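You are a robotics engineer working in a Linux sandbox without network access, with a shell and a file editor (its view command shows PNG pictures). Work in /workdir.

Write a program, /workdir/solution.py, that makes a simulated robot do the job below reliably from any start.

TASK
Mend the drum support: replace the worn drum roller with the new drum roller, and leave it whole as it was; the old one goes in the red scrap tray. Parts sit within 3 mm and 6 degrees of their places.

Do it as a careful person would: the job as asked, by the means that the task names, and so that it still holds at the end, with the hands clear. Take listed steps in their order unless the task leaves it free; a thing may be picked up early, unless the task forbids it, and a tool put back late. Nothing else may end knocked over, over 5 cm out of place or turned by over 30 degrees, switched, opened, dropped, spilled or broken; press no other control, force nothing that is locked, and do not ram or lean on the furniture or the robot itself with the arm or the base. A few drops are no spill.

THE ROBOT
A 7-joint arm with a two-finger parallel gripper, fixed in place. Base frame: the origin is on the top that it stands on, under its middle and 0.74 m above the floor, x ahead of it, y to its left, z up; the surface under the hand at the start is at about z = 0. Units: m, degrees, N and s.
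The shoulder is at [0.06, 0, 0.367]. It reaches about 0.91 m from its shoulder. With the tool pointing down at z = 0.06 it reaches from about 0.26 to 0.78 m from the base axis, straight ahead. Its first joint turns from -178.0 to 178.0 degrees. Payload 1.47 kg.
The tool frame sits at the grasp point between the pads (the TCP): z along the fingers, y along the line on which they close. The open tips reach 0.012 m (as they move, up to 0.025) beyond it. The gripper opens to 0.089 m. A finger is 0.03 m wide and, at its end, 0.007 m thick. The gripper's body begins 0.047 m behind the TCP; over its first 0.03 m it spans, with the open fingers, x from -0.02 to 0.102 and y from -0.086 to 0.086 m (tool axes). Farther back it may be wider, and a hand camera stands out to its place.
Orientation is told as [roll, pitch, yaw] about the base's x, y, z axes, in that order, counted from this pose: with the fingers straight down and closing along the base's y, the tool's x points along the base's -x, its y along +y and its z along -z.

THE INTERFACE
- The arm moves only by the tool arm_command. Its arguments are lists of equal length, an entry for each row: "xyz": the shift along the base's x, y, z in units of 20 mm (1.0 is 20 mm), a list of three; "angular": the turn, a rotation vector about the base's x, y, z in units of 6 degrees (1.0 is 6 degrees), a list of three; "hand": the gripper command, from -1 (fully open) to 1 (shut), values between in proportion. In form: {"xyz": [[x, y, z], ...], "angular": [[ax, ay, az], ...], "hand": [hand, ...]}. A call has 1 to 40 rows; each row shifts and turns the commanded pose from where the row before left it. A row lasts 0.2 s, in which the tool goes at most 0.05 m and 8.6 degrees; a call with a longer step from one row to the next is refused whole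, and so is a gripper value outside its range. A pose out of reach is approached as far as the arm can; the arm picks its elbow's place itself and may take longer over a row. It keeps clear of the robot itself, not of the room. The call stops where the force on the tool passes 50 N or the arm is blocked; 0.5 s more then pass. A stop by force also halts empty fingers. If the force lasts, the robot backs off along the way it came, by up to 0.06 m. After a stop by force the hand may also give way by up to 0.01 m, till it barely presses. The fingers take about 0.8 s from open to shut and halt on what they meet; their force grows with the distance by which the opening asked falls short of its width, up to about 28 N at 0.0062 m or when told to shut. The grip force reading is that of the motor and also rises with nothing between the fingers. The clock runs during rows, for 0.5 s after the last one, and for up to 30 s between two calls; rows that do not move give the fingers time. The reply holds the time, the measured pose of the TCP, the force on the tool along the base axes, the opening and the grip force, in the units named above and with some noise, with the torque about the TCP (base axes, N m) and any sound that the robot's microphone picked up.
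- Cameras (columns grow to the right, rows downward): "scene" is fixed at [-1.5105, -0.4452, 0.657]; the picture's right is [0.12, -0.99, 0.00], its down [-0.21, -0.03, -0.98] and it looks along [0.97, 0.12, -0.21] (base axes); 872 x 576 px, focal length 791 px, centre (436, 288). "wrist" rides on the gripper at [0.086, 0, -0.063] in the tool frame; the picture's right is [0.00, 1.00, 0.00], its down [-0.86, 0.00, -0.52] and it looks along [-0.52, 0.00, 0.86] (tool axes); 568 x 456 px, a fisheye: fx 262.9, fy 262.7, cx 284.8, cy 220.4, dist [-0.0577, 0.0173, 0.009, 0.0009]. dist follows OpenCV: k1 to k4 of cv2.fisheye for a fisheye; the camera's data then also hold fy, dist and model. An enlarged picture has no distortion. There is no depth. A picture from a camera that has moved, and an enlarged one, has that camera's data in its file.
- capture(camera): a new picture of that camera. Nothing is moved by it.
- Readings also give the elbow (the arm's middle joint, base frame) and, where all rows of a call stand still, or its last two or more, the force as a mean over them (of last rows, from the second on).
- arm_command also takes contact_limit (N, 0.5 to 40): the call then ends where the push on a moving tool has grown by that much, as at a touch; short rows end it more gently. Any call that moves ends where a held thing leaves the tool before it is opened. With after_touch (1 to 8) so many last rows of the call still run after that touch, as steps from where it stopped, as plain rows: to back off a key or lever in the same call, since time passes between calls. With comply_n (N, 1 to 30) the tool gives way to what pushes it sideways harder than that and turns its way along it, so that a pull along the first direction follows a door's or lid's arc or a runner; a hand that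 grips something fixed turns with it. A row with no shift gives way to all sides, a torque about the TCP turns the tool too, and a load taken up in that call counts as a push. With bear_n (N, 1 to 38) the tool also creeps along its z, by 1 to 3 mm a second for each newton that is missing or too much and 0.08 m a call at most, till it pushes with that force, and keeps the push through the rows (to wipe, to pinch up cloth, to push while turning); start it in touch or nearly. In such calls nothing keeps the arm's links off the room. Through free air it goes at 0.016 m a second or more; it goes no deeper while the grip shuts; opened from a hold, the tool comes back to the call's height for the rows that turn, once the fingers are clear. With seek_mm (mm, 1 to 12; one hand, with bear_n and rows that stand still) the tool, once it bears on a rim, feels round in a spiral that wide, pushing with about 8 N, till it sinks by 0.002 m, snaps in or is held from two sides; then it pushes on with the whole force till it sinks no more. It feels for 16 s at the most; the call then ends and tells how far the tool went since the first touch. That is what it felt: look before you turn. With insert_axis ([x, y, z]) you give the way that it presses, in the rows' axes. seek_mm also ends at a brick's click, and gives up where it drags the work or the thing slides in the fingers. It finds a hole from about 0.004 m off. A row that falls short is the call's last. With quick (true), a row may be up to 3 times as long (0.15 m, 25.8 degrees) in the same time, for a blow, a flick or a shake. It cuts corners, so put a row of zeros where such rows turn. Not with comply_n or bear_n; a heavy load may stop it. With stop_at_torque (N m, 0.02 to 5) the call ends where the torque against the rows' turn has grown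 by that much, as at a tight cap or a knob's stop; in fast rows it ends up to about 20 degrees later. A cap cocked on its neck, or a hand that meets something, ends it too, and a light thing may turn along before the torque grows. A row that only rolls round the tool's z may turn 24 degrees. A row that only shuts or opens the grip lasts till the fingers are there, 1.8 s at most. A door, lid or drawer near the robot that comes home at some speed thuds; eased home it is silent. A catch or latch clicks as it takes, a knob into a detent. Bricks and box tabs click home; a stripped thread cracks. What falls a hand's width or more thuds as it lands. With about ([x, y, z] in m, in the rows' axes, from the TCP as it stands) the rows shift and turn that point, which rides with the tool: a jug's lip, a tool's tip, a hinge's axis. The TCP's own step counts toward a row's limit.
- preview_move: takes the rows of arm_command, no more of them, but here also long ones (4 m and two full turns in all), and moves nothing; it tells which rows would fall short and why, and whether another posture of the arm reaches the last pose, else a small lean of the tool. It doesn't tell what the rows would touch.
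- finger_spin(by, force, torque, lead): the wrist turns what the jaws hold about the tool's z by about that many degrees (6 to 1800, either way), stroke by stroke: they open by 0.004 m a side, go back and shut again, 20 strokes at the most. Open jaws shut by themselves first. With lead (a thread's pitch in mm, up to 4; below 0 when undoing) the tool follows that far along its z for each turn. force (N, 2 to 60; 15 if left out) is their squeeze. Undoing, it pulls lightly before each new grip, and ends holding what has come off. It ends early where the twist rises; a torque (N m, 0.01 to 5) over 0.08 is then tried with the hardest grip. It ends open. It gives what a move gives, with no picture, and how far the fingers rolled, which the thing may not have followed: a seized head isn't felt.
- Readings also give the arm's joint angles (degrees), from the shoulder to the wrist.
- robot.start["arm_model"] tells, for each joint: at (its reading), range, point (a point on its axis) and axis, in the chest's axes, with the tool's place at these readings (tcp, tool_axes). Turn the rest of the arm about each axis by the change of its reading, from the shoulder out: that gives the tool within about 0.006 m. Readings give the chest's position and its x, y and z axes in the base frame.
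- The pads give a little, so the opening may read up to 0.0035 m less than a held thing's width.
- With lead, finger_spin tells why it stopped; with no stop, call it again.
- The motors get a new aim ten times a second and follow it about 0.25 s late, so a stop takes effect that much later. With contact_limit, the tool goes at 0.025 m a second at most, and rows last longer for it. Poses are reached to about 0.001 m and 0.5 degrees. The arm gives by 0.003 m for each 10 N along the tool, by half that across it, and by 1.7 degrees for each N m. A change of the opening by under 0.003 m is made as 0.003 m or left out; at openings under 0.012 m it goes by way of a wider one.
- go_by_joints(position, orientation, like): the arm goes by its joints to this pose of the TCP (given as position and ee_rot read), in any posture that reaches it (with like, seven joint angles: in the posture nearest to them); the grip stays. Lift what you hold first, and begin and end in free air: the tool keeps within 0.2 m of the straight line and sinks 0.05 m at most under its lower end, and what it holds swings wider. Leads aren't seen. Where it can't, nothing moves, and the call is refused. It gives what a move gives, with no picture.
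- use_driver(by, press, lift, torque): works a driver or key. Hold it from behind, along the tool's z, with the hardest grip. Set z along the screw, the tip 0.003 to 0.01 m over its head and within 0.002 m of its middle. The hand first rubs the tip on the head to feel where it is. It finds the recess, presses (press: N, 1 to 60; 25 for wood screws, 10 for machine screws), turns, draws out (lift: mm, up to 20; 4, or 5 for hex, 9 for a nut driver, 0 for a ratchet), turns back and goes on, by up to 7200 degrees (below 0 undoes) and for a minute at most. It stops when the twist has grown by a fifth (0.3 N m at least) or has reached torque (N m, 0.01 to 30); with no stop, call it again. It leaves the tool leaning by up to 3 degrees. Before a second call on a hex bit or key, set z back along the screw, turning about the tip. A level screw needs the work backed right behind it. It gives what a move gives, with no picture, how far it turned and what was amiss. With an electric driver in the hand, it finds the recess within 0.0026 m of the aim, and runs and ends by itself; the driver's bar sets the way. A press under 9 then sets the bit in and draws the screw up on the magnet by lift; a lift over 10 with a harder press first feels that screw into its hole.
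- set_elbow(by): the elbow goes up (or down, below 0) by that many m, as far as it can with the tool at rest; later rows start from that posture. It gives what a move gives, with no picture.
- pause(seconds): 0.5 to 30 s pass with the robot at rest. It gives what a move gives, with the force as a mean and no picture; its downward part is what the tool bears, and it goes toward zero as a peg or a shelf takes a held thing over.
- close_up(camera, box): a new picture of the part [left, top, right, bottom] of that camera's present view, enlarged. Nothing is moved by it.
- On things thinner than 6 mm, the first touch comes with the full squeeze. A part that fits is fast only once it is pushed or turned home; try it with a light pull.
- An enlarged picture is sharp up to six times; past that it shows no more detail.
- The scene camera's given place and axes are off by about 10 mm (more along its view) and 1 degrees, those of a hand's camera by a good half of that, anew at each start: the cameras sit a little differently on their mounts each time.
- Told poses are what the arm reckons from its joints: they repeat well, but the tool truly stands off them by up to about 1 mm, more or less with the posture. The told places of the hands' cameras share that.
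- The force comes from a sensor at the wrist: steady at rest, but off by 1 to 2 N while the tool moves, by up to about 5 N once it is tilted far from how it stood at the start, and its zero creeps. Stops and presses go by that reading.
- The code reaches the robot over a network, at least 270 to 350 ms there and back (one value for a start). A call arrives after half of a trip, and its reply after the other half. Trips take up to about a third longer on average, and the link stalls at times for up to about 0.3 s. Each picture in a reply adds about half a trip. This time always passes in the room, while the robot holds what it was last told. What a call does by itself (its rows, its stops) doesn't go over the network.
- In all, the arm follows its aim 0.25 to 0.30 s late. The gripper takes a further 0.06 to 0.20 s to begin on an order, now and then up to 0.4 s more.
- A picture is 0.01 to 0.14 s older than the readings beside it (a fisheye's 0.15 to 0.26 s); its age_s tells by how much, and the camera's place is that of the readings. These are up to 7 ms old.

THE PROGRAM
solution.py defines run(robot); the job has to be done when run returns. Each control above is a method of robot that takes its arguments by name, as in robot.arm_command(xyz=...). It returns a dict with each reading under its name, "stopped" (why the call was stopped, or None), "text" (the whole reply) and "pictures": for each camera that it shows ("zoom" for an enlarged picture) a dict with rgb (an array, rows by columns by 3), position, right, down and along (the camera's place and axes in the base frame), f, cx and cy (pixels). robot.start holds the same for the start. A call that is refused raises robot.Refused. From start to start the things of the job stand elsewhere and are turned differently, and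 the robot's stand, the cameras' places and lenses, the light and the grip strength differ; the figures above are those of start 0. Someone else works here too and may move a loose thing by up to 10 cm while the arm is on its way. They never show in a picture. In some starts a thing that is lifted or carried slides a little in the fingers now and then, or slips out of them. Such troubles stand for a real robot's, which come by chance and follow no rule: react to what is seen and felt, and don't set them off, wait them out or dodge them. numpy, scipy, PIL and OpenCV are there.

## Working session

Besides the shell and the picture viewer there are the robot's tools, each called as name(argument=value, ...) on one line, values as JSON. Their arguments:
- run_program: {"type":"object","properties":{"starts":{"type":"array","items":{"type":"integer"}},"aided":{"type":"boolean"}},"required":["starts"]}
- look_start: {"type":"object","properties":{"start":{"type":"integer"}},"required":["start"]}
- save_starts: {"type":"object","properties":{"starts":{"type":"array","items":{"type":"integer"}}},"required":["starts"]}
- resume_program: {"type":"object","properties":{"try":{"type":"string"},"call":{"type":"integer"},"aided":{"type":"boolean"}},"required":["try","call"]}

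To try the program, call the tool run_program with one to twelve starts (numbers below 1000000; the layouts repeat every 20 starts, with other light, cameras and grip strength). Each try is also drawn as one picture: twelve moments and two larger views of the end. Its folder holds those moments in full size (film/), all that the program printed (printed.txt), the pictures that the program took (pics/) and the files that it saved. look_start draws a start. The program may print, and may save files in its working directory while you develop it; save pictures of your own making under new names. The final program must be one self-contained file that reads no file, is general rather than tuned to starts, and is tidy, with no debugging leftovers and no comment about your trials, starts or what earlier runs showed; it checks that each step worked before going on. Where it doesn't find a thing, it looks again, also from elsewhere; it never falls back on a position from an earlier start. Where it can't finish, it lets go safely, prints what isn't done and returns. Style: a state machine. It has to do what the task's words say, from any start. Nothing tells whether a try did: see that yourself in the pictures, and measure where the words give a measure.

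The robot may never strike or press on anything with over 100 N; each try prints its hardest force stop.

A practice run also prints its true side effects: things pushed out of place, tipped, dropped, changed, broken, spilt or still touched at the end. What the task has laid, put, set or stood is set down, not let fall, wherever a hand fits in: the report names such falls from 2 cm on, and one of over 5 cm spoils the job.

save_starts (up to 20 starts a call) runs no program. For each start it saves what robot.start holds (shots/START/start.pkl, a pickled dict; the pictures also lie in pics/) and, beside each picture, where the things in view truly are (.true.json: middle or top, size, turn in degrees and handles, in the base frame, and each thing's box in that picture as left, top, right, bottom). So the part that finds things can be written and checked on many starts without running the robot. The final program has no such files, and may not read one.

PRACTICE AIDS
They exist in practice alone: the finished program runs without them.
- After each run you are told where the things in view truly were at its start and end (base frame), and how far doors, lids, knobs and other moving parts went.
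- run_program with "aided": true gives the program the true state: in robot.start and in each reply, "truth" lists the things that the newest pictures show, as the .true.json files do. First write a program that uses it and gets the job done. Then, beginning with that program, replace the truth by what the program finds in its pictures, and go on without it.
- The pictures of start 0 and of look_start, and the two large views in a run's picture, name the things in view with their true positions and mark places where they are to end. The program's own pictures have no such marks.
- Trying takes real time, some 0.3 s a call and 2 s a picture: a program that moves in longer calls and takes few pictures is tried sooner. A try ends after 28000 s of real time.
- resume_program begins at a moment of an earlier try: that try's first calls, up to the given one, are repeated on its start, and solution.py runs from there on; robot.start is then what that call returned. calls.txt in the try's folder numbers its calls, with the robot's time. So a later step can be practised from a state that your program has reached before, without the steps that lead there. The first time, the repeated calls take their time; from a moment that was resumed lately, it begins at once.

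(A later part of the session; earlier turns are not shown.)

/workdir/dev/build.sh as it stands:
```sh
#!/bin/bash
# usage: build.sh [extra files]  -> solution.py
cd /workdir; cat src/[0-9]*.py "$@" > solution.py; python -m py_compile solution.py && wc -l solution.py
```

```bash
cd /workdir && sed -n 341,680p src/50_job.py; cat dev/hook.py dev/fake_slip.py; cat /tmp/lib.py /tmp/calls.py
```

```text
        return pose(point - axes @ (-aside, 0, tip_depth(shape.width)), axes)

    def choose_grip(self):
        """The handiest grip that the arm can reach and that leaves the hand room."""
        part, middle = self.part, self.part.shape.middle(self.part.pose)
        place, own = middle[:3, 3], heading(middle[:, 0])
        azimuth, needed = polar(place)[0], reach_tilt(place)
        wanted = azimuth if part.shape is NEW_ROLLER or needed else self.yaw
        swings = (0, 180) if part.shape.period else wanted - own + spread(96, 12)
        if part.tipped() and part.tilt() < 145:  # with the camera at its head, a tilt of the hand stands it up
            wanted, swings = own if part.shape is CAP else facing_out(own, place), (0, 12, -12, 90, -90, 180)
        if self.goal is State.SCRAP and not part.tipped():
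            needed = max(needed, reach_tilt(self.tray[:3, 3]) - 7)

        def best_aside(tilt):
            """A part is held near the corners of the fingertips that are or will be the low ones."""
            return 0.006 if part.tipped() else 0.011 * np.clip(tilt / 15, -1, 1)

        def cost(grip):
            swing, tilt, aside = grip
            room = self.clearance(apply(self.grip_pose(*grip), hand_points(self.opening())))
            repeats = sum(abs(wrap(own + swing - yaw, 180)) < 20 for yaw in self.failed_yaws)
            return (abs(wrap(own + swing - wanted)) / 40 + abs(tilt - needed) / 8 + abs(aside - best_aside(tilt)) / 0.004
                    + 2000 * max(0.0, 0.002 - room) + 3 * repeats)

        grips = [(swing, tilt, aside) for swing in swings if abs(wrap(own + swing - azimuth)) < 168
                 for tilt in needed + np.array([0, 8, -10, -20]) for aside in (best_aside(tilt), 0.009, -0.009)]
        for grip in sorted(grips, key=cost)[:60]:
            if self.arm.reaches(self.raised(self.grip_pose(*grip), CLEAR), self.grip_pose(*grip)):
                note('grip', part.name, grip, cost(grip))
                return grip
        raise Setback("it is out of reach")

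    def hover_over(self, tool, place):
        """The pose over a grip from which the part is in full view."""
        return self.raised(tool, max(self.part.shape.top(place) + 0.012, CLEAR if self.over_support(place) else 0.04))

    def gauge(self):
        """Measures how the part sits between the fingers."""
        shape, believed = self.part.shape, self.arm.tool @ self.held
        view = self.look_at(shape, believed, 0.012)
        slack = np.array([0.002, 0.0005, 0.002, 0.5, 3, 0.5 if shape.period else 0])
        pitches = spread(20, 2 if shape.period else 5)
        poses = shape.around(believed, x=spread(0.015, 0.0015), z=spread(0.012, 0.0015), pitch=pitches)
        fits = [fit(view, shape, guess, slack) for guess in (believed, *likeliest(view, shape, [poses], 0.0015))]
        seen, quality = fits[1] if fits[1][1] > fits[0][1] + 0.05 else fits[0]
        note('gauge', self.part.name, np.linalg.inv(believed) @ seen, quality, fits[0][1], fits[1][1])
        if quality < 0.3:
            raise Setback("it cannot be made out between the fingers")
        self.held = np.linalg.inv(self.arm.tool) @ seen

    def short_of(self, z):
        """How far the held part's underside is over this height."""
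        return (self.arm.tool @ self.held)[2, 3] - z

    def set_down(self, place):
        """Lowers the held part until it rests at this place, and lets go."""
        self.gauge()
        touched = (self.arm.feel(self.holding_at(shifted(place, 0.008 * UP)), 4, 0.005)
                   or self.arm.feel(self.holding_at(shifted(place, -0.005 * UP)), 3))
        note('down', self.part.name, self.short_of(place[2, 3]), touched)
        if not touched or self.short_of(place[2, 3]) > 0.004:
            self.taken += [apply(place, (x, 0, 0)) for x in spread(self.part.shape.length / 2, 0.03)]
            raise Setback("it did not come to rest where it should")
        self.part.pose = at_height(self.arm.tool @ self.held, place[2, 3])
        self.release()

    def release(self):
        self.held = None
        self.arm.set_gap(self.part.shape.width + 0.012)

    # ------------------------------------------------------------ states

    def find_support(self):
        self.axles = caps_in(self.camera.first) if not self.setbacks else None
        self.arm.rise(0.42)
        for azimuth, radius in itertools.product((0, 40, -40, 80, -80), (0.45, 0.7)):
            if self.axles is not None:
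                break
            self.arm.swing(at_height(lookout(from_polar(azimuth, radius, 0)), 0.38))
            self.axles = caps_in(self.camera.whole())
        if self.axles is None:
            raise Setback("it was not found")
        return State.CALIBRATE

    def calibrate(self):
        """Sights the caps from several sides, to learn how the camera sits and where the axles stand."""
        middle = self.support()[:3, 3]
        self.arm.swing(at_height(lookout(middle), 0.36))
        self.bench = self.survey(middle)
        axles = caps_in(self.bench)
        if axles is None:
            raise Setback("it is no longer where it was seen")
        self.axles = axles
        support = self.support()
        self.yaw = facing_out(heading(support[:, 0]), support[:3, 3])
        views = []
        for swing, back, z in ((0, 0.03, 0.25), (70, 0, 0.2), (-70, 0, 0.2), (0, 0, 0.17)):
            axes = hand_axes(self.yaw + swing)
            self.arm.go(pose(apply(support, (0, 0, z)) - back * axes[:, 0], axes), still=2)
            views.append(self.camera.zoom(np.column_stack([self.axles, [PIN_TOP] * 2]), 0.035))
        for span, step, rise, least in ((0.027, 0.0015, 0.008, 0), (0.005, 0.001, 0.003, 0.3),
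                                        (0.002, 0.001, 0.002, GOOD)):
            found = [(view, axle, *find(view, CAP, [pose((*self.axles[axle], CAP_SEAT))], span, step, rise))
                     for view in views for axle in (0, 1)]
            sightings = [(view, axle, cap) for view, axle, cap, quality in found if quality > least]
            if len(sightings) < 6:
                raise Setback("the caps cannot be made out")
            self.axles, error = self.camera.calibrate(sightings, self.axles)
            note('cal', self.camera.first.mount, self.axles, error, [quality for *_, quality in found])
            for view in (self.bench, *views):
                view.remount(self.camera.first.mount)
        if error > 0.001:
            raise Setback("the sightings of the caps do not agree")
        # The worn roller is browner than the cream pulley.
        rims = [apply(self.support(), [(x + along, across, 0.038) for along in spread(0.008, 0.002)
                                       for across in (-0.021, 0.021)]) for x in AXLES]
        tones = [np.median(brown(*(views[0].colours(views[0].project(rim)) + 4).T)) for rim in rims]
        note('tones', tones)
        if tones[1] > tones[0]:
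            self.axles = self.axles[::-1].copy()
        return State.NEXT_STEP

    def next_step(self):
        if self.part is not None:
            self.steps.popleft()
        if not self.steps:
            print("The roller is replaced.")
            return State.RETIRE
        (self.part, self.goal), self.setbacks, self.failed_yaws = self.steps[0], 0, []
        return State.LOCATE

    def locate(self):
        """Brings the open hand over the part, by what a close look shows."""
        part = self.part
        self.arm.set_gap(self.opening())
        if self.goal is State.SCRAP and self.tray is None:
            self.find_tray(apply(self.support(), (0.28, 0, 0)))
        if part.lost:
            self.find_part(part)
        part.pose = self.place_of(part)
        for _ in range(3):
            self.grip = self.choose_grip()
            self.travel(self.hover_over(self.grip_pose(*self.grip), part.pose))
            seen, quality = self.sight(part.pose, 0.012)
            note('locate', part.name, np.linalg.inv(part.pose) @ seen, quality)
            if quality < GOOD:
                break
            expected, part.pose = part.pose, seen
            if apart(seen, expected) < 0.004 and angle_between(seen[:, 2], expected[:, 2]) < 20:
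                self.arm.go(self.hover_over(self.grip_pose(*self.grip), seen))
                return State.GRASP
        if part.mounted and self.setbacks < 2:
            self.find_bracket()
        else:
            part.mounted, part.lost = False, True
        raise Setback("it is not where it was expected")

    def grasp(self):
        part, yaw = self.part, heading(self.arm.aim[:, 1]) + 90
        self.failed_yaws.append(yaw)
        if self.arm.feel(self.grip_pose(*self.grip), 6, 0.004):
            raise Setback("the fingers met something on their way down")
        self.arm.set_gap(0)
        note('grasp', part.name, self.arm.gap, self.arm.force)
        if not (0.008 if part.tipped() else part.shape.width - 0.004) < self.arm.gap < part.shape.width + 0.004:
            raise Setback("the fingers did not close on it")
        self.failed_yaws.pop()
        self.arm.held_width = self.arm.gap
        self.held = np.linalg.inv(self.arm.tool) @ (part.pose if part.tipped() else upright(part.pose[:3, 3], yaw))
        if not part.tipped():
            self.held[1, 3] = 0  # the fingers have centred it
        return State.LIFT

    def lift(self):
        """Draws the part straight up. The support is loose, so what sits tight is freed by short tugs."""
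        start = self.arm.aim
        for tug in (0.016, 0.025, 0.04):
            self.arm.go(shifted(start, tug * UP), still=2)
            note('tug', self.part.name, self.arm.force, self.arm.sounds.count('pop'))
            if self.arm.force[2] > -7:
                break
            self.arm.move(start, 0.003)
            if self.part.shape is CAP and self.part.mounted and self.goal is State.ALIGN:  # it is fast after all
                self.release()
                return State.NEXT_STEP
        else:
            self.release()
            raise Setback("it does not come off")
        azimuth, radius = polar(start[:3, 3])
        if radius < 0.28 and not self.part.mounted:  # come out from under the robot's stand first
            self.arm.go(pose(from_polar(azimuth, 0.29, start[2, 3] + 0.02), start[:3, :3]))
        self.part.mounted = False
        self.leave()
        return State.RIGHT if self.part.tipped() else self.goal

    def right(self):
        """Tilts a part that was found tipped over, and lets it settle on the bench."""
        middle = self.part.shape.middle(self.held)[:3, 3]
        for spot, swing in ((spot, swing) for spot in self.free_spots() for swing in (0, 35, -35)):
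            azimuth, radius = polar(spot[:3, 3])
            axes = hand_axes(azimuth + swing, RIGHTING)
            tool = self.raised(pose(spot[:3, 3] - axes @ middle, axes), 0)
            if (radius > 0.45 and self.clearance(apply(tool, hand_points(self.opening()))) > 0.008
                    and self.arm.reaches(self.raised(tool, CLEAR), tool)):
                break
        self.travel(shifted(tool, 0.02 * UP))
        self.arm.feel(shifted(tool, -0.006 * UP), 3)
        note('right', self.part.name, spot, swing, self.lowest(self.arm.tool))
        self.release()
        self.leave()
        self.part.pose = spot
        self.setbacks += 1
        return State.LOCATE

    def park(self):
        spot = next(self.free_spots())
        self.travel(self.holding_at(shifted(spot, 0.03 * UP)))
        self.set_down(spot)
        return State.CHECK

    def scrap(self):
        """Sets the worn roller down in the tray, off its middle where the arm's reach asks for that."""
        for _ in range(3):
            azimuth, radius = polar(self.tray[:3, 3])
            radius += np.clip(np.clip(radius, 0.24, 0.68) - radius, -0.022, 0.022)
            place = upright(from_polar(azimuth, radius, TRAY_FLOOR), azimuth)
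            self.travel(self.holding_at(upright(from_polar(azimuth, max(radius, 0.23), 0.11), azimuth)))
            seen, quality = find(self.look_at(TRAY, self.tray), TRAY, [self.tray], 0.02, 0.002, 0.0005)
            note('tray', 0, np.linalg.inv(self.tray) @ seen, quality)
            if quality > GOOD / 2 and apart(seen, self.tray) < 0.005:
                self.arm.go(self.holding_at(at_height(place, TRAY_RIM + 0.01)), still=2)
                self.set_down(place)
                return State.CHECK
            if quality > GOOD:
                self.tray = seen
            else:
                self.find_tray(self.tray[:3, 3])
        raise Setback("the tray is not where it was seen")

    def align(self):
        """Sights the pins past the held part, and brings the part just over them."""
        part = self.part
        for axle in part.axles:
            long = part.shape is BAR
            tool = self.holding_at(at_height(self.seat_of(part), 0.12 if long else CLEAR))
            eye, ray = apply(tool, self.camera.place_in_tool()), tool[:3, :3] @ (-0.2, 0.3 * long, 1)
            aimed = eye + ray * (PIN_TOP - eye[2]) / ray[2]
            self.travel(shifted(tool, (*self.axles[axle] - aimed[:2], 0)))
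            guess = pose((*self.axles[axle], 0))
            view = self.camera.zoom(apply(guess, [PIN_TOP * UP]))
            seen, quality = find(view, PIN, [guess], 0.008, 0.0005, 0.0002)
            note('pin', part.name, np.linalg.inv(guess) @ seen, quality)
            if quality < GOOD:
                self.find_bracket()
                raise Setback("the axle is not where it was expected")
            self.axles[axle] = seen[:2, 3]
        self.travel(self.holding_at(at_height(self.seat_of(part), CLEAR)))
        self.gauge()
        return State.INSERT

    def insert(self):
        """Lowers the part onto its seat, feeling for the hole where it catches."""
        part, seat = self.part, self.seat_of(self.part)
        play = 0.004 if part.shape is CAP else 0.0025
        self.arm.sounds = ""
        self.arm.go(self.holding_at(at_height(seat, PIN_TOP + 0.006)))
        stops = [z for z in (PIN_TOP + 0.003, STEP_TOP + 0.004, STEP_TOP + 0.002) if z > part.seat + 0.004]
        for z in [*stops, part.seat - 0.004]:
            touched = self.arm.feel(self.holding_at(at_height(seat, z)), 4)
            note('insert', part.name, z, touched, self.short_of(part.seat), (self.arm.tool @ self.held - seat)[:2, 3], self.arm.force)
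            if touched and self.short_of(part.seat) > play:
                self.arm.follow([self.arm.aim] * 3, bear_n=6, seek_mm=3, insert_axis=[0, 0, -1])
                note('seek', part.name, self.short_of(part.seat), (self.arm.tool @ self.held - seat)[:2, 3], self.arm.force, self.arm.stopped)
            if touched:
                break
        if not touched or self.short_of(part.seat) > play:
            raise Setback("it does not go down to its seat")
        part.mounted = True
        self.release()
        return State.PRESS if part.shape is CAP else State.CHECK

    def press(self):
        """Presses a cap home with the shut fingers, no harder than it takes."""
        over = pose((*self.seat_of(self.part)[:2, 3], CLEAR + tip_depth(0)), hand_axes(self.yaw))
        self.travel(over)
        self.arm.set_gap(0)
        for force in (27, 39):
            if "snap" not in self.arm.sounds:
                self.arm.feel(shifted(over, -0.03 * UP), force, 0.001)
                note('press', self.part.name, force, self.arm.sounds, self.arm.force)
        self.arm.go(over)
        if "snap" not in self.arm.sounds:
            raise Setback("it did not snap home")
        return State.NEXT_STEP

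    def check(self):
        """Looks whether the part stands where it was put."""
        part, place = self.part, self.place_of(self.part)
        self.arm.go(self.hover_over(self.arm.aim, place), still=2)
        seen, quality = self.sight(place, 0.009)
        note('check', part.name, np.linalg.inv(place) @ seen, quality)
        if quality < GOOD or norm((seen - place)[:3, 3]) > (0.003 if part.mounted else 0.012):
            part.pose, part.mounted, part.lost = place, False, True
            raise Setback("it is not where it was put")
        part.pose = seen
        return State.NEXT_STEP

    def give_up(self):
        """Puts down what is held. A dropped part gets another chance once the support is stripped."""
        goals = [goal for _, goal in self.steps]
        if self.held is not None:
            spot = next(self.free_spots())
            tool = self.raised(pose(spot[:3, 3], self.arm.aim[:3, :3]), 0)
            self.travel(shifted(tool, 0.03 * UP))
            self.arm.feel(shifted(tool, -0.01 * UP), 3)
            self.release()
        elif self.goal is State.PARK and not self.part.mounted and State.SCRAP in goals:
            self.steps.insert(goals.index(State.SCRAP) + 1, self.steps[0])
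            self.part.lost, self.setbacks = True, 0
            return State.NEXT_STEP
        return State.RETIRE

    def retire(self):
        """Takes the hand clear and tells what is left to do."""
        verbs = {State.PARK: "take off", State.SCRAP: "scrap", State.ALIGN: "fit"}
        for part, goal in self.steps:
            print(f"Not done: {verbs[goal]} the {part.name}")
        self.arm.rise(0.25)


def run(robot):
    Job(robot).run()


# ---- development hook
class Recorder:
    def __init__(s, robot):
        s._r=robot; s.start=robot.start; s.Refused=robot.Refused; s.log=[('start',{},s._pack(robot.start))]; s.tag=None
    def _pack(s,rep):
        d={k:v for k,v in rep.items() if k!='pictures'}; d['pictures']={}
        for k,p in rep.get('pictures',{}).items():
            q={a:b for a,b in p.items() if a!='rgb'}; q['png']=cv2.imencode('.png',p['rgb'])[1]; d['pictures'][k]=q
        return d
    def __getattr__(s,name):
        f=getattr(s._r,name)
        def call(**kw):
            rep=f(**kw); d=s._pack(rep); d['tag']=s.tag; s.log.append((name,kw,d)); return rep
        return call
NOTES=[]; REC=None
def _fmt(a):
    if isinstance(a,np.ndarray) and a.shape==(4,4): return '%s %s'%(np.round(a[:3,3]*1000,1).tolist(),np.round(Rotation.from_matrix(a[:3,:3]).as_rotvec(degrees=True),1).tolist())
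    if isinstance(a,(np.ndarray,list)): return str(np.round(np.array(a,float),4).tolist())
    if isinstance(a,float): return '%.4g'%a
    return str(a)
def note(*a):
    NOTES.append('%d '%len(REC.log)+' '.join(_fmt(x) for x in a))
_fit=fit; FITS=[]
def fit(view,shape,guess,slack,reach=0.002):
    out=_fit(view,shape,guess,slack,reach)
    name=[k for k,v in globals().items() if v is shape][0]
    idx=[i for i,l in enumerate(REC.log) if any(np.array_equal(p['position'],view.picture['position']) and p['cx']==view.picture['cx'] for p in l[2]['pictures'].values())][-1]
    import sys
    FITS.append(dict(i=idx,shape=name,guess=guess,slack=slack,reach=reach,pose=out[0],q=out[1],mount=view.mount,tool=view.tool,by=[sys._getframe(k).f_code.co_name for k in (1,2,3)]))
    return out
def run(robot):
    global REC
    import pickle,builtins
    REC=Recorder(robot)
    globals()['print']=lambda *a:(builtins.print(*a),note('!!',*a))
    try: Job(REC).run()
    finally:
        pickle.dump(REC.log,open('log.pkl','wb')); pickle.dump(FITS,open('fits.pkl','wb')); open('notes.txt','w').write('\n'.join(NOTES)+'\n')

# ---- development: let parts go at random moments
class Arm(Arm):
    fuse=None; rng=None; count=0
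    def follow(s,poses,**options):
        if s.rng is None: s.rng=np.random.default_rng(int(abs(s.tool[0,3]*1e7+s.tool[1,3]*1e8+s.force[0]*1e3))%2**31+SALT)
        if not s.held_width: s.fuse=None
        elif s.fuse is None:
            p=CHANCE.get(round(s.held_width*1000) if s.held_width<0.04 else 57,0.1)*(0.4 if s.count>=2 else 1)*(s.count<4)
            s.fuse=int(s.rng.integers(4,16)) if s.rng.random()<p else 10**6
        n=len(poses)-1
        if s.fuse is not None and not options and s.fuse<n and poses[s.fuse+1][2,3]>0.045:
            k=max(s.fuse,0); rows=rows_of(poses[:k+3],s.hand); h=float(1-2*(s.held_width+0.005)/FULL_GAP)
            rows['hand']=[s.hand]*k+[h]*(len(rows['hand'])-k)
            s.read(s.robot.arm_command(**rows)); s.aim=s.tool; s.hand=h; s.held_width=None; s.fuse=None; s.count+=1
            raise Slipped('let go on purpose')
        if s.fuse is not None: s.fuse=max(s.fuse-n,0)
        super().follow(poses,**options)
SALT=0
CHANCE={25:0.45,26:0.45,23:0.4,24:0.4,28:0.25,57:0.3}
import sys,glob,pickle; sys.path.insert(0,'/workdir/dev')
from geo import loadlog
for _f in sorted(glob.glob('/workdir/src/[0-9]*.py')): exec(compile(open(_f).read(),_f,'exec'))
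np.set_printoptions(linewidth=200,suppress=True)
def tool_pose(r): return pose(r['position'],Rotation.from_euler('xyz',r['ee_rot'],degrees=True).as_matrix()@DOWNWARD)
def logviews(log,tags=None,mount=np.zeros(6)):
    out=[]
    for i,(n,kw,r) in enumerate(log):
        if 'ee_rot' in r: last=r
        for k,p in r['pictures'].items():
            if k!='scene' and (tags is None or r.get('tag') in tags):
                v=View(p,tool_pose(last),mount); v.tag=r.get('tag'); v.rep=last; v.i=i; v.truth=r.get('truth'); out.append(v)
    return out
def draw(v,edges,im=None,col=(0,255,0),k=1):
    if im is None: im=cv2.resize(v.picture['rgb'][:,:,::-1].copy(),None,fx=k,fy=k,interpolation=cv2.INTER_CUBIC)
    px=v.project(edges[:,0]) if edges.ndim==3 else edges
    for p in px:
        if np.all(np.abs(p)<5000): cv2.circle(im,tuple(int(q) for q in np.round(((p+0.5)*k-0.5)*16)),14,col,-1,cv2.LINE_AA,4)
    return im
def grid(ims,cols,out='/tmp/a.png',size=None):
    h=max(i.shape[0] for i in ims); w=max(i.shape[1] for i in ims)
    ims=[cv2.copyMakeBorder(i,0,h-i.shape[0],0,w-i.shape[1],0) for i in ims]
    while len(ims)%cols: ims.append(np.zeros_like(ims[0]))
    g=np.vstack([np.hstack(ims[i:i+cols]) for i in range(0,len(ims),cols)])
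    if size: g=cv2.resize(g,None,fx=size/g.shape[1],fy=size/g.shape[1],interpolation=cv2.INTER_AREA)
    cv2.imwrite(out,g)
def fits_of(run):
    d=glob.glob(f'/workdir/runs/{run}')[0]; log=loadlog(d); F=pickle.load(open(d+'/fits.pkl','rb'))
    for f in F:
        ps=log[f['i']][2]['pictures']; f['picture']=ps.get('zoom',ps.get('wrist')); f['run']=d.split('/')[-1]
    return F,log
def view_of(f): return View(f['picture'],f['tool'],f['mount'])
def show(f,k=1):
    v=view_of(f); sh=globals()[f['shape']]
    im=draw(v,placed(f['pose'],sh.look(v,f['pose'])[0]),k=k)
    cv2.putText(im,'%s %d %s %.2f'%(f['run'],f['i'],'/'.join(f['by'][:2]),f['q']),(5,20),0,0.6,(0,255,255),2); return im
import sys,pickle,numpy as np,glob
d=glob.glob('/workdir/runs/'+sys.argv[1])[0]; log=pickle.load(open(d+'/log.pkl','rb'))
skip=('clock','position','ee_rot','wrist_force','moment','finger_gap','finger_force','joint angles','elbow','chest position','chest axes',"joints allow a turn about the tool's z of",'mean force')
for i in range(int(sys.argv[2]),min(len(log),int(sys.argv[3])+1)):
    n,kw,r=log[i]
    ex=' | '.join(l[:110] for l in r['text'].split('\n') if l.split(':')[0] not in skip and 'f, cx' not in l)
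    if 'position' in r:
        print(i,n[:3],len(kw.get('xyz',[])),{k:v for k,v in kw.items() if k not in('xyz','angular','hand','position','orientation','like')} or '',r['clock'],np.round(np.array(r['position'])*1000,1).tolist(),list(r['ee_rot']),'F',list(r['wrist_force']),'gap',r['finger_gap'],r['finger_force'],np.round(r['joint angles']).astype(int).tolist() if len(sys.argv)>4 else '',ex)
    else: print(i,n,ex[:150])
```

```bash
cd /workdir && ls runs | tail -5; cut -c1-200 runs/014_start30/notes.txt; dev/build.sh dev/hook.py dev/fake_slip.py
```

```text
013_start5
013_start6
013_start7
014_start26
014_start30
13 cal [0.0008, 0.0026, 0.0024, 0.1627, 0.3385, 0.1513] [[0.4388, 0.3237], [0.3203, 0.2316]] 6.326e-05 [0.9385, 0.9485, 0.7866, 0.8961, 0.9576, 0.976, 0.9322, 1.0]
13 cal [0.0008, 0.0026, 0.0024, 0.1553, 0.331, 0.1334] [[0.4388, 0.3237], [0.3203, 0.2316]] 6.128e-05 [0.9385, 0.9488, 0.7764, 0.8684, 0.9574, 0.9635, 0.9322, 1.0]
13 cal [0.0008, 0.0026, 0.0024, 0.1537, 0.3324, 0.1331] [[0.4388, 0.3237], [0.3204, 0.2316]] 6.007e-05 [0.9385, 0.9487, 0.7764, 0.8553, 0.9573, 0.9632, 0.9322, 1.0]
13 tones [1.2149, 0.8371]
15 grip cap of the roller's axle (np.float64(0.12430866012923758), np.float64(0.0), np.float64(0.0)) 0
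17 locate cap of the roller's axle [0.1, -0.2, -0.0] [0.0, 0.0, 0.0] 0.8293
20 grasp cap of the roller's axle 0.0256 [0.9, -1.2, 0.5]
21 tug cap of the roller's axle [-0.2, 0.4, 0.4] 1
25 gauge cap of the roller's axle [-0.3, 0.5, 0.1] [0.2, 0.4, 0.0] 0.8684 0.8684 0.8684
27 down cap of the roller's axle 0.0001723 True
30 check cap of the roller's axle [0.2, -0.1, 0.4] [-0.0, 0.0, 0.0] 0.9449
32 grip cap of the pulley's axle (np.float64(0.12430866012923758), np.float64(0.0), np.float64(0.0)) 0
35 locate cap of the pulley's axle [-0.0, 0.4, 0.3] [0.0, 0.0, 0.0] 0.8149
38 grasp cap of the pulley's axle 0.0256 [0.6, -0.2, 0.7]
39 tug cap of the pulley's axle [0.0, 0.3, 0.0] 2
43 gauge cap of the pulley's axle [-0.1, 0.2, -0.1] [0.2, -0.3, -0.0] 0.879 0.879 0.8577
45 down cap of the pulley's axle 0.0002778 True
48 check cap of the pulley's axle [0.4, 0.2, 0.4] [0.0, 0.0, -0.0] 0.9386
50 grip keeper bar (0, np.float64(0.0), np.float64(0.0)) 0.003108
53 locate keeper bar [-0.1, 0.2, -0.1] [0.0, 0.0, 0.2] 0.8218
56 grasp keeper bar 0.0281 [-0.4, -0.2, 1.7]
57 tug keeper bar [0.1, 0.1, -1.3] 2
61 gauge keeper bar [-0.2, 0.3, -0.7] [-0.3, 0.3, 0.2] 0.7778 0.7778 0.7778
63 down keeper bar -0.0005728 True
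66 check keeper bar [0.3, 0.0, -0.4] [0.0, -0.0, -0.1] 0.7857
68 grip spacer (np.float64(0.12430866012923758), np.float64(0.0), np.float64(0.0)) 0
71 locate spacer [0.1, 0.4, 0.6] [0.0, 0.0, 0.0] 0.7779
74 grasp spacer 0.0241 [0.3, -0.3, 0.6]
75 tug spacer [0.2, 0.4, 0.0] 2
79 gauge spacer [0.9, 0.2, 0.7] [-0.2, -0.0, 0.0] 0.8169 0.8169 0.8142
81 down spacer 0.001004 True
84 check spacer [-0.4, -0.1, 0.7] [0.0, 0.0, -0.0] 0.9897
89 first 0.14 [0.2246, 0.0812, 0.0174] 0.3854 0.7687
91 second 0.14 [0.2243, 0.0808, 0.0174] 0.1145 0.8529 0.002234
92 grip worn roller (np.float64(0.12430866012923758), np.float64(0.0), np.float64(0.0)) 0
96 locate worn roller [-0.3, 0.4, -0.2] [0.0, 0.0, 0.0] 0.8212
99 grasp worn roller 0.058 [-0.1, 0.0, 0.1]
100 !! worn roller, lift: it slipped out of the fingers
105 first 0.058 [0.4379, 0.323, 0.0271] 0.7884 0.7818
107 second 0.058 [0.4373, 0.3229, 0.0268] 0.2315 0.8199 0.01477
108 grip worn roller (np.float64(38.63059453619876), np.float64(0.0), np.float64(0.0)) 0
112 locate worn roller [0.9, 0.9, 1.1] [0.0, -0.0, 0.0] 0.788
115 grasp worn roller 0.0576 [0.2, 0.0, 0.1]
116 tug worn roller [0.1, 0.6, -0.7] 2
119 tray 0 [-2.9, 2.1, 0.5] [0.0, 0.0, 0.0] 0.44
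121 gauge worn roller [0.4, 0.3, 0.4] [0.5, 0.2, 0.0] 0.8581 0.8581 0.8581
123 down worn roller 9.737e-05 True
126 check worn roller [-0.8, 0.0, 0.1] [0.0, -0.0, -0.0] 0.8909
131 first 0.058 [0.6542, 0.5333, 0.014] 0.2131 0.9254
133 second 0.058 [0.6555, 0.5334, 0.0141] 0.4145 0.9388 0.002035
134 grip new roller (np.float64(41.22031932780008), np.float64(33.160564451952574), np.float64(0.011)) 0
138 locate new roller [-0.9, 0.3, 1.8] [-0.0, 0.0, -0.0] 0.9715
141 grasp new roller 0.0572 [-0.1, 0.0, 0.1]
142 tug new roller [-0.1, 0.1, -0.9] 2
145 pin new roller [-0.6, 0.5, 0.1] [0.0, 0.0, 0.0] 0.8836
147 gauge new roller [-0.2, -0.1, -0.5] [-0.2, 0.2, 0.0] 0.9498 0.9498 0.9498
149 insert new roller 0.077 False 0.06135 [0.0, 0.0001] [0.1, 0.1, -0.6]
150 insert new roller 0.056 False 0.04096 [0.0003, 0.0004] [0.0, 0.1, -0.5]
151 insert new roller 0.054 False 0.03795 [-0.0, 0.0005] [0.0, -0.1, -0.7]
152 insert new roller 0.012 True -0.0005421 [0.0004, 0.0] [-0.4, -0.1, 0.7]
155 check new roller [0.1, 0.3, -0.8] [0.0, 0.0, -0.0] 0.9023
157 grip spacer (np.float64(0.10365642308375556), np.float64(0.0), np.float64(0.0)) 0
161 locate spacer [0.0, 0.1, 0.0] [0.0, 0.0, -0.0] 0.9948
164 grasp spacer 0.0238 [-0.3, 0.0, 0.1]
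165 tug spacer [-0.3, 0.0, 0.0] 0
168 pin spacer [0.3, -0.1, 0.2] [0.0, 0.0, 0.0] 0.9648
170 gauge spacer [0.3, 0.2, 0.3] [-0.0, -0.1, 0.0] 0.7864 0.7864 0.6153
172 insert spacer 0.077 False 0.0375 [-0.0009, 0.0006] [-0.4, 0.5, -0.2]
173 insert spacer 0.056 False 0.0153 [0.0004, -0.0003] [-0.2, 0.1, -0.1]
174 insert spacer 0.054 False 0.0142 [0.0005, -0.0003] [-0.2, 0.0, -0.3]
175 insert spacer 0.036 True 0.0009014 [-0.0001, -0.0002] [-0.7, -0.1, 0.6]
178 check spacer [-0.7, -0.5, 1.0] [0.0, 0.0, 0.0] 0.7854
180 grip keeper bar (0, np.float64(0.0), np.float64(0.0)) 0.00165
183 locate keeper bar [0.0, 0.2, 0.1] [0.0, -0.0, -0.0] 0.8016
186 grasp keeper bar 0.0281 [0.2, 0.0, -0.2]
187 tug keeper bar [0.0, -0.1, -1.7] 0
190 pin keeper bar [-0.2, -0.1, 0.3] [0.0, 0.0, 0.0] 0.8676
192 pin keeper bar [-0.2, 0.4, 0.3] [0.0, 0.0, 0.0] 0.8803
194 gauge keeper bar [0.4, 0.3, 0.3] [-0.1, 0.3, 0.1] 0.881 0.881 0.881
196 insert keeper bar 0.077 False 0.02546 [-0.0008, -0.0002] [-0.4, 0.0, -1.2]
197 insert keeper bar 0.048 True -5.417e-05 [0.0002, -0.0004] [-0.8, -0.5, 2.3]
200 check keeper bar [-0.1, -0.6, -0.4] [0.0, 0.0, 0.2] 0.8312
202 grip cap of the pulley's axle (np.float64(-0.19801143817581845), np.float64(0.0), np.float64(0.0)) 0
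205 locate cap of the pulley's axle [0.1, 0.2, 0.1] [0.0, 0.0, -0.0] 0.9875
208 grasp cap of the pulley's axle 0.0256 [-0.5, 0.1, 0.3]
209 tug cap of the pulley's axle [-0.3, -0.2, -0.3] 0
212 pin cap of the pulley's axle [-0.1, 0.3, 0.2] [0.0, 0.0, 0.0] 0.9999
214 gauge cap of the pulley's axle [-0.2, 0.4, -0.3] [0.2, 0.1, 0.0] 0.8672 0.8672 0.8834
216 insert cap of the pulley's axle 0.077 False 0.01469 [-0.0003, -0.0002] [-0.4, 0.1, 0.1]
217 insert cap of the pulley's axle 0.0585 True 0.001291 [0.0001, 0.0] [0.0, 0.0, 1.0]
222 press cap of the pulley's axle 27 heard: snap [-0.8, 0.1, 1.3]
225 grip cap of the roller's axle (np.float64(0.3041558867466563), np.float64(0.0), np.float64(0.0)) 0
228 locate cap of the roller's axle [-0.2, 0.2, -0.1] [-0.0, 0.0, -0.0] 0.9546
231 grasp cap of the roller's axle 0.0256 [-0.2, 0.0, 0.1]
232 tug cap of the roller's axle [0.0, -0.1, -0.1] 0
235 pin cap of the roller's axle [0.1, 0.1, 0.2] [0.0, 0.0, 0.0] 0.9771
237 gauge cap of the roller's axle [-0.1, 0.2, -0.1] [-0.1, -0.2, 0.0] 0.8981 0.8981 0.8568
239 insert cap of the roller's axle 0.077 False 0.01485 [0.0002, -0.0002] [0.0, -0.1, -0.2]
240 insert cap of the roller's axle 0.0585 True 0.009749 [0.0002, 0.0] [-0.2, 0.0, -0.3]
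241 seek cap of the roller's axle 0.001459 [-0.0, -0.0001] [-0.2, -0.3, 1.7] stopped in row 2: it sank and bears again, or is held from two sides; the commanded pose is now the measured one
246 press cap of the roller's axle 27 heard: snap [-0.7, -0.4, 1.0]
247 !! The roller is replaced.
1319 solution.py
```

run_program(starts=[0,1,2,3,4,5], aided=true)

```text
start 0: the program ran to its end; ended at 431 s after 308 calls; force stops 0; side effects: none; picture: runs/015_start0/film.png
truly, at the start (base frame, m): support bracket middle [0.355, 0.234, 0.037], turned 15.0 degrees; new drum roller middle [0.01, 0.243, 0.016], turned -6.0 degrees; idler pulley middle [0.427, 0.254, 0.028], turned 15.0 degrees; keeper bar middle [0.355, 0.234, 0.057], turned 15.0 degrees; axle cap middle [0.282, 0.215, 0.073], turned 15.0 degrees; axle cap middle [0.427, 0.254, 0.073], turned 15.0 degrees; worn drum roller middle [0.282, 0.215, 0.028], turned 15.0 degrees; red scrap tray top [0.639, 0.261, 0.004], turned -2.0 degrees; drum support leaflet middle [0.344, 0.57, 0.133], turned 0.0 degrees
truly, at the end (base frame, m): support bracket middle [0.354, 0.233, 0.037], turned 15.0 degrees; new drum roller middle [0.282, 0.214, 0.028], turned -87.0 degrees; idler pulley middle [0.427, 0.252, 0.028], turned 15.0 degrees; keeper bar middle [0.355, 0.234, 0.057], turned 15.0 degrees; axle cap middle [0.282, 0.214, 0.073], turned 14.0 degrees; axle cap middle [0.427, 0.252, 0.073], turned 15.0 degrees; worn drum roller middle [0.637, 0.263, 0.016], turned 24.0 degrees; spares tray middle [0.068, 0.297, 0.007], turned -6.0 degrees; drum support leaflet middle [0.344, 0.57, 0.133], turned 0.0 degrees; scrap tray middle [0.639, 0.261, 0.015], turned -2.0 degrees
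truly, parts that move: brown mailing carton back wall turns from 90 (shut) to 0 (open) degrees: 178 at the start, 178 to 178 on the way, 178 at the end; brown mailing carton back top flap turns from 90 (shut) to 0 (open) degrees: 0 at the start, 0 to 0 on the way, 0 at the end; brown mailing carton back bottom flap turns from 90 (shut) to 0 (open) degrees: 0 at the start, 0 to 0 on the way, 0 at the end; brown mailing carton front top flap turns from 90 (shut) to 0 (open) degrees: 0 at the start, 0 to 0 on the way, 0 at the end; brown mailing carton left wall turns from 90 (shut) to 0 (open) degrees: 2 at the start, 2 to 2 on the way, 2 at the end; brown mailing carton left top flap turns from 90 (shut) to 0 (open) degrees: 0 at the start, 0 to 0 on the way, 0 at the end
new roller, align: let go on purpose
The roller is replaced.

start 1: the program ran to its end; ended at 588 s after 722 calls; force stops 0; side effects: none; picture: runs/015_start1/film.png
truly, at the start (base frame, m): support bracket middle [0.22, -0.383, 0.037], turned 128.0 degrees; new drum roller middle [0.492, -0.616, 0.016], turned 135.0 degrees; idler pulley middle [0.174, -0.324, 0.028], turned 128.0 degrees; keeper bar middle [0.22, -0.383, 0.057], turned 128.0 degrees; axle cap middle [0.266, -0.443, 0.073], turned 128.0 degrees; axle cap middle [0.174, -0.324, 0.073], turned 128.0 degrees; worn drum roller middle [0.266, -0.443, 0.028], turned 128.0 degrees; red scrap tray top [0.065, -0.205, 0.004], turned 131.0 degrees; scrap tray middle [0.065, -0.205, 0.015], turned 131.0 degrees; drum support leaflet middle [0.032, -0.617, 0.133], turned 139.0 degrees
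truly, at the end (base frame, m): support bracket middle [0.221, -0.383, 0.037], turned 128.0 degrees; new drum roller middle [0.492, -0.616, 0.016], turned 135.0 degrees; idler pulley middle [0.174, -0.324, 0.028], turned 128.0 degrees; keeper bar middle [0.439, -0.348, 0.005], turned 127.0 degrees; axle spacer middle [0.398, -0.417, 0.006], turned 126.0 degrees; axle spacer middle [0.174, -0.324, 0.046], turned 128.0 degrees; axle cap middle [0.362, -0.369, 0.01], turned 128.0 degrees; axle cap middle [0.242, -0.215, 0.01], turned -86.0 degrees; worn drum roller middle [0.066, -0.229, 0.016], turned 92.0 degrees; red scrap tray top [0.065, -0.205, 0.004], turned 131.0 degrees; spares tray middle [0.414, -0.623, 0.007], turned 135.0 degrees
truly, parts that move: brown mailing carton front bottom flap turns from 90 (shut) to 0 (open) degrees: 0 at the start, 0 to 0 on the way, 0 at the end
cap of the pulley's axle, park: let go on purpose
cap of the pulley's axle, right: let go on purpose
cap of the pulley's axle, lift: let go on purpose
cap of the pulley's axle, lift: let go on purpose
new roller, locate: it is out of reach
new roller, locate: it is out of reach
new roller, locate: it is out of reach
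new roller, locate: it is out of reach
new roller, locate: it is out of reach
new roller, locate: it is out of reach
new roller, locate: it is out of reach
new roller, locate: it is out of reach
Not done: fit the new roller
Not done: fit the spacer
Not done: fit the keeper bar
Not done: fit the cap of the pulley's axle
Not done: fit the cap of the roller's axle

start 2: the program ran to its end; ended at 488 s after 301 calls; force stops 0; side effects: ds clip0 on the floor; ds worn was dropped, not set down; picture: runs/015_start2/film.png
truly, at the start (base frame, m): support bracket middle [0.466, -0.167, 0.037], turned 176.0 degrees; new drum roller middle [0.837, -0.181, 0.016], turned -175.0 degrees; idler pulley middle [0.391, -0.162, 0.028], turned 176.0 degrees; keeper bar middle [0.466, -0.167, 0.057], turned 176.0 degrees; axle cap middle [0.541, -0.172, 0.073], turned 176.0 degrees; axle cap middle [0.391, -0.162, 0.073], turned 176.0 degrees; worn drum roller middle [0.541, -0.172, 0.028], turned 176.0 degrees; red scrap tray top [0.194, -0.212, 0.004], turned 172.0 degrees
truly, at the end (base frame, m): support bracket middle [0.466, -0.166, 0.037], turned 176.0 degrees; new drum roller middle [0.837, -0.181, 0.016], turned -175.0 degrees; idler pulley middle [0.391, -0.162, 0.028], turned 176.0 degrees; keeper bar middle [0.419, 0.032, 0.005], turned 176.0 degrees; axle spacer middle [0.488, -0.048, 0.006], turned 177.0 degrees; axle spacer middle [0.391, -0.162, 0.046], turned 176.0 degrees; axle cap middle [0.4, -0.043, 0.01], turned 177.0 degrees; worn drum roller middle [0.212, -0.243, 0.016], turned 83.0 degrees; red scrap tray top [0.19, -0.211, 0.004], turned 171.0 degrees; scrap tray middle [0.19, -0.211, 0.015], turned 171.0 degrees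; drum support leaflet middle [0.52, -0.513, 0.133], turned -176.0 degrees
cap of the roller's axle, park: let go on purpose
cap of the roller's axle, locate: it is not where it was expected
cap of the roller's axle, right: let go on purpose
cap of the roller's axle, locate: it is not where it was expected
cap of the roller's axle, park: it slipped out of the fingers
cap of the roller's axle, locate: it was not found
worn roller, scrap: let go on purpose
worn roller, grasp: the fingers met something on their way down
worn roller, grasp: the fingers met something on their way down
worn roller, grasp: the fingers met something on their way down
worn roller, grasp: the fingers met something on their way down
worn roller, grasp: the fingers met something on their way down
worn roller, grasp: the fingers met something on their way down
worn roller, grasp: the fingers met something on their way down
Not done: scrap the worn roller
Not done: take off the cap of the roller's axle
Not done: fit the new roller
Not done: fit the spacer
Not done: fit the keeper bar
Not done: fit the cap of the pulley's axle
Not done: fit the cap of the roller's axle

start 3: the program ran to its end; ended at 442 s after 268 calls; force stops 0; side effects: none; picture: runs/015_start3/film.png
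truly, at the start (base frame, m): support bracket middle [0.447, 0.16, 0.037], turned -153.0 degrees; new drum roller middle [0.684, 0.421, 0.016], turned -134.0 degrees; idler pulley middle [0.38, 0.126, 0.028], turned -153.0 degrees; keeper bar middle [0.447, 0.16, 0.057], turned -153.0 degrees; axle cap middle [0.513, 0.194, 0.073], turned -153.0 degrees; axle cap middle [0.38, 0.126, 0.073], turned -153.0 degrees; worn drum roller middle [0.513, 0.194, 0.028], turned -153.0 degrees; red scrap tray top [0.283, -0.009, 0.004], turned -141.0 degrees; drum support leaflet middle [0.701, -0.006, 0.133], turned -133.0 degrees; scrap tray middle [0.283, -0.009, 0.015], turned -141.0 degrees
truly, at the end (base frame, m): support bracket middle [0.446, 0.16, 0.037], turned -153.0 degrees; new drum roller middle [0.514, 0.195, 0.028], turned -140.0 degrees; idler pulley middle [0.38, 0.126, 0.028], turned -153.0 degrees; keeper bar middle [0.447, 0.161, 0.057], turned -153.0 degrees; axle cap middle [0.513, 0.194, 0.073], turned -154.0 degrees; axle cap middle [0.38, 0.126, 0.073], turned 131.0 degrees; worn drum roller middle [0.3, -0.011, 0.016], turned 177.0 degrees; red scrap tray top [0.283, -0.009, 0.004], turned -141.0 degrees; drum support leaflet middle [0.701, -0.006, 0.133], turned -133.0 degrees; spares tray middle [0.692, 0.344, 0.007], turned -134.0 degrees; scrap tray middle [0.283, -0.009, 0.015], turned -141.0 degrees
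keeper bar, park: let go on purpose
cap of the pulley's axle, align: let go on purpose
The roller is replaced.

start 4: the program ran to its end; ended at 733 s after 420 calls; force stops 0; side effects: none; picture: runs/015_start4/film.png
truly, at the start (base frame, m): support bracket middle [0.457, 0.272, 0.037], turned -135.0 degrees; new drum roller middle [0.684, 0.484, 0.016], turned -137.0 degrees; idler pulley middle [0.404, 0.22, 0.028], turned -135.0 degrees; keeper bar middle [0.457, 0.272, 0.057], turned -135.0 degrees; axle cap middle [0.511, 0.325, 0.073], turned -135.0 degrees; axle cap middle [0.404, 0.22, 0.073], turned -135.0 degrees; worn drum roller middle [0.511, 0.325, 0.028], turned -135.0 degrees; red scrap tray top [0.253, 0.023, 0.004], turned -116.0 degrees
truly, at the end (base frame, m): support bracket middle [0.457, 0.272, 0.037], turned -135.0 degrees; new drum roller middle [0.51, 0.326, 0.028], turned -130.0 degrees; idler pulley middle [0.404, 0.22, 0.028], turned -135.0 degrees; keeper bar middle [0.457, 0.273, 0.057], turned -136.0 degrees; axle cap middle [0.51, 0.325, 0.073], turned 177.0 degrees; axle cap middle [0.404, 0.22, 0.073], turned -134.0 degrees; worn drum roller middle [0.272, 0.023, 0.016], turned -174.0 degrees; red scrap tray top [0.253, 0.023, 0.004], turned -116.0 degrees; spares tray middle [0.691, 0.407, 0.007], turned -138.0 degrees; drum support leaflet middle [0.703, 0.068, 0.133], turned -134.0 degrees
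cap of the roller's axle, park: let go on purpose
cap of the roller's axle, right: let go on purpose
cap of the roller's axle, grasp: the fingers met something on their way down
cap of the roller's axle, grasp: the fingers met something on their way down
cap of the roller's axle, grasp: the fingers met something on their way down
cap of the roller's axle, grasp: the fingers met something on their way down
spacer, park: it did not come to rest where it should
cap of the roller's axle, lift: let go on purpose
cap of the roller's axle, locate: it is not where it was expected
The roller is replaced.

start 5: the program ran to its end; ended at 596 s after 350 calls; force stops 0; side effects: none; picture: runs/015_start5/film.png
truly, at the start (base frame, m): support bracket middle [0.368, 0.223, 0.037], turned 12.0 degrees; new drum roller middle [0.007, 0.243, 0.016], turned -5.0 degrees; idler pulley middle [0.441, 0.238, 0.028], turned 12.0 degrees; keeper bar middle [0.368, 0.223, 0.057], turned 12.0 degrees; axle cap middle [0.295, 0.208, 0.073], turned 12.0 degrees; axle cap middle [0.441, 0.238, 0.073], turned 12.0 degrees; worn drum roller middle [0.295, 0.208, 0.028], turned 12.0 degrees; red scrap tray top [0.656, 0.27, 0.004], turned 27.0 degrees; scrap tray middle [0.656, 0.27, 0.015], turned 27.0 degrees
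truly, at the end (base frame, m): support bracket middle [0.368, 0.221, 0.037], turned 11.0 degrees; new drum roller middle [0.294, 0.206, 0.028], turned -86.0 degrees; idler pulley middle [0.441, 0.236, 0.028], turned 11.0 degrees; keeper bar middle [0.368, 0.222, 0.057], turned 11.0 degrees; axle cap middle [0.294, 0.207, 0.073], turned 39.0 degrees; axle cap middle [0.441, 0.236, 0.073], turned 8.0 degrees; worn drum roller middle [0.656, 0.27, 0.016], turned 23.0 degrees; red scrap tray top [0.656, 0.27, 0.004], turned 27.0 degrees; spares tray middle [0.063, 0.297, 0.007], turned -5.0 degrees; drum support leaflet middle [0.347, 0.554, 0.133], turned -3.0 degrees; scrap tray middle [0.656, 0.27, 0.015], turned 27.0 degrees
spacer, align: let go on purpose
cap of the pulley's axle, align: let go on purpose
cap of the roller's axle, lift: let go on purpose
cap of the roller's axle, right: let go on purpose
The roller is replaced.
```

```bash
cd /workdir && cut -c1-170 runs/015_start1/notes.txt | sed 's/np.float64//g' | sed -n 5,200p
```

```text
15 grip cap of the roller's axle ((-0.3603149070198768), (0.0), (0.0)) 0
17 locate cap of the roller's axle [-0.6, -0.0, -0.2] [0.0, 0.0, -0.0] 0.7602
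20 grasp cap of the roller's axle 0.0256 [0.4, 0.4, 0.5]
21 tug cap of the roller's axle [0.0, 0.0, -0.1] 1
25 gauge cap of the roller's axle [0.3, 0.3, -0.1] [-0.1, -0.2, -0.0] 0.8848 0.8848 0.8718
27 down cap of the roller's axle 0.0004459 True
30 check cap of the roller's axle [0.4, -0.2, 0.2] [-0.0, -0.0, 0.0] 0.9656
32 grip cap of the pulley's axle ((-0.3603149070198768), (0.0), (0.0)) 0
35 locate cap of the pulley's axle [-0.3, 0.2, 0.2] [0.0, 0.0, -0.0] 0.87
38 grasp cap of the pulley's axle 0.0256 [-1.5, -1.1, 0.4]
39 tug cap of the pulley's axle [0.0, 0.0, 0.0] 2
42 !! cap of the pulley's axle, park: let go on purpose
47 first 0.0259 [0.2548, -0.2643, 0.009] 179.6 0.9814
49 second 0.0259 [0.2549, -0.2643, 0.0099] 179.5 0.9126 -0.0001571
50 grip cap of the pulley's axle ((-52.46337505682865), (0.0), 0.006) 0
54 locate cap of the pulley's axle [-0.3, -0.3, -0.2] [-0.0, -0.0, -0.0] 0.9586
57 grasp cap of the pulley's axle 0.0256 [0.0, 0.1, 0.2]
58 tug cap of the pulley's axle [-0.2, 0.1, -0.1] 2
61 !! cap of the pulley's axle, right: let go on purpose
66 first 0.0259 [0.3725, -0.2174, 0.0074] 178.9 0.9604
68 second 0.0259 [0.3726, -0.218, 0.0089] 179.8 0.9712 -0.001158
69 grip cap of the pulley's axle ((-48.78122163659323), (0.0), 0.006) 0
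73 locate cap of the pulley's axle [0.2, 0.2, -1.1] [0.0, 0.0, -0.0] 0.986
76 grasp cap of the pulley's axle 0.0256 [-0.1, 0.0, 0.0]
77 tug cap of the pulley's axle [-0.2, -0.1, -0.2] 2
82 right cap of the pulley's axle [402.1, -299.4, 0.0] [0.0, 0.0, -52.5] 0 -0.000297
86 grip cap of the pulley's axle ((0.0), (0.0), (0.0)) 0
89 locate cap of the pulley's axle [-6.2, 8.0, 18.0] [57.1, 69.2, -65.0] 0.4741
90 grip cap of the pulley's axle (0, (0.0), 0.006) 0
94 locate cap of the pulley's axle [8.1, -20.1, 9.6] [-92.4, -7.7, 11.4] 0.8949
95 grip cap of the pulley's axle (0, (0.0), 0.006) 0
99 locate cap of the pulley's axle [1.2, 1.1, -0.5] [0.0, 0.0, 0.0] 1
102 grasp cap of the pulley's axle 0.0256 [-0.1, 0.1, 0.0]
103 tug cap of the pulley's axle [-0.2, -0.2, -0.3] 2
104 !! cap of the pulley's axle, lift: let go on purpose
109 first 0.0259 [0.3636, -0.222, 0.0075] 179 0.9706
111 second 0.0259 [0.3641, -0.2227, 0.0095] 180 0.981 -0.000548
112 grip cap of the pulley's axle ((-57.97436107534001), (0.0), 0.006) 0
116 locate cap of the pulley's axle [0.5, 0.3, -0.5] [-0.0, 0.0, -0.0] 0.9976
119 grasp cap of the pulley's axle 0.0256 [-0.3, 0.0, 0.2]
120 tug cap of the pulley's axle [0.0, 0.0, -0.3] 2
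121 !! cap of the pulley's axle, lift: let go on purpose
126 first 0.0259 [0.3601, -0.2437, 0.0127] 82.74 0.9444
128 second 0.0259 [0.3598, -0.2436, 0.0118] 82.59 0.9118 -0.0004813
129 grip cap of the pulley's axle (0, (0.0), 0.006) 0
133 locate cap of the pulley's axle [-0.4, 0.2, 0.0] [-0.0, -0.0, -0.0] 0.9977
136 grasp cap of the pulley's axle 0.0256 [-0.2, 0.1, -0.1]
137 tug cap of the pulley's axle [-0.1, 0.2, -0.4] 2
142 right cap of the pulley's axle [402.1, -299.4, 0.0] [0.0, 0.0, -52.5] 0 -0.0001504
146 grip cap of the pulley's axle ((0.0), (0.0), (0.0)) 0
149 locate cap of the pulley's axle [-5.6, -2.2, 0.4] [0.0, 0.0, 0.0] 0.9496
150 grip cap of the pulley's axle ((0.0), (0.0), (0.0)) 0
154 locate cap of the pulley's axle [0.1, -0.2, -0.0] [0.0, 0.0, 0.0] 0.8958
157 grasp cap of the pulley's axle 0.0256 [-0.2, 0.0, -0.1]
158 tug cap of the pulley's axle [-0.1, 0.1, -0.4] 2
162 gauge cap of the pulley's axle [0.1, 0.2, -0.5] [0.1, -0.5, 0.0] 0.8619 0.8619 0.8766
164 down cap of the pulley's axle -4.042e-05 True
167 check cap of the pulley's axle [0.3, -0.4, 0.3] [-0.0, -0.0, -0.0] 0.9924
169 grip keeper bar (0, (0.0), (0.0)) 0.009008
172 locate keeper bar [-0.4, 0.6, 0.2] [0.0, 0.0, 0.1] 0.8054
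175 grasp keeper bar 0.028 [-0.5, 0.6, 0.3]
176 tug keeper bar [-0.2, -0.1, -1.6] 2
180 gauge keeper bar [-0.8, 0.0, 0.0] [-0.5, -0.1, 0.4] 0.8846 0.8846 0.8846
182 down keeper bar 0.000603 True
185 check keeper bar [0.4, -0.2, 0.1] [0.0, 0.0, 0.1] 0.9387
187 grip spacer ((-0.3603149070198768), (0.0), (0.0)) 0
190 locate spacer [-0.5, 0.7, 0.5] [0.0, 0.0, -0.0] 0.7734
193 grasp spacer 0.0239 [-0.3, 0.0, -0.2]
194 tug spacer [0.0, 0.2, -0.5] 2
198 gauge spacer [1.0, 0.2, 0.6] [0.0, -0.1, -0.0] 0.8926 0.8926 0.9158
200 down spacer 0.0009302 True
203 check spacer [-0.6, -0.1, 0.6] [-0.0, 0.0, 0.0] 0.9493
208 first 0.14 [0.0668, -0.2076, 0.0163] 0.6539 0.8513
210 second 0.14 [0.066, -0.2063, 0.0175] 0.9158 0.8462 0.0008833
211 grip worn roller ((-0.3603149070198768), (0.0), (0.0)) 0
215 locate worn roller [-1.0, 0.7, -0.3] [0.0, 0.0, -0.0] 0.7899
218 grasp worn roller 0.058 [0.1, 0.2, 0.0]
219 tug worn roller [0.1, 0.1, -1.0] 2
222 tray 0 [1.8, -0.9, -0.2] [0.0, 0.0, -0.1] 0.4874
224 gauge worn roller [0.6, 0.1, 0.8] [-0.3, -0.1, -0.0] 0.8974 0.8974 0.8901
226 down worn roller 0.0003067 True
229 check worn roller [0.1, -0.1, 0.0] [-0.0, -0.0, -0.0] 0.8687
234 first 0.058 [0.4923, -0.6159, 0.0151] 0.5731 0.9134
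236 second 0.058 [0.4921, -0.616, 0.0154] 0.4818 0.9679 0.003279
296 !! new roller, locate: it is out of reach
357 !! new roller, locate: it is out of reach
418 !! new roller, locate: it is out of reach
479 !! new roller, locate: it is out of reach
540 !! new roller, locate: it is out of reach
601 !! new roller, locate: it is out of reach
662 !! new roller, locate: it is out of reach
723 !! new roller, locate: it is out of reach
723 !! Not done: fit the new roller
723 !! Not done: fit the spacer
723 !! Not done: fit the keeper bar
723 !! Not done: fit the cap of the pulley's axle
723 !! Not done: fit the cap of the roller's axle
```

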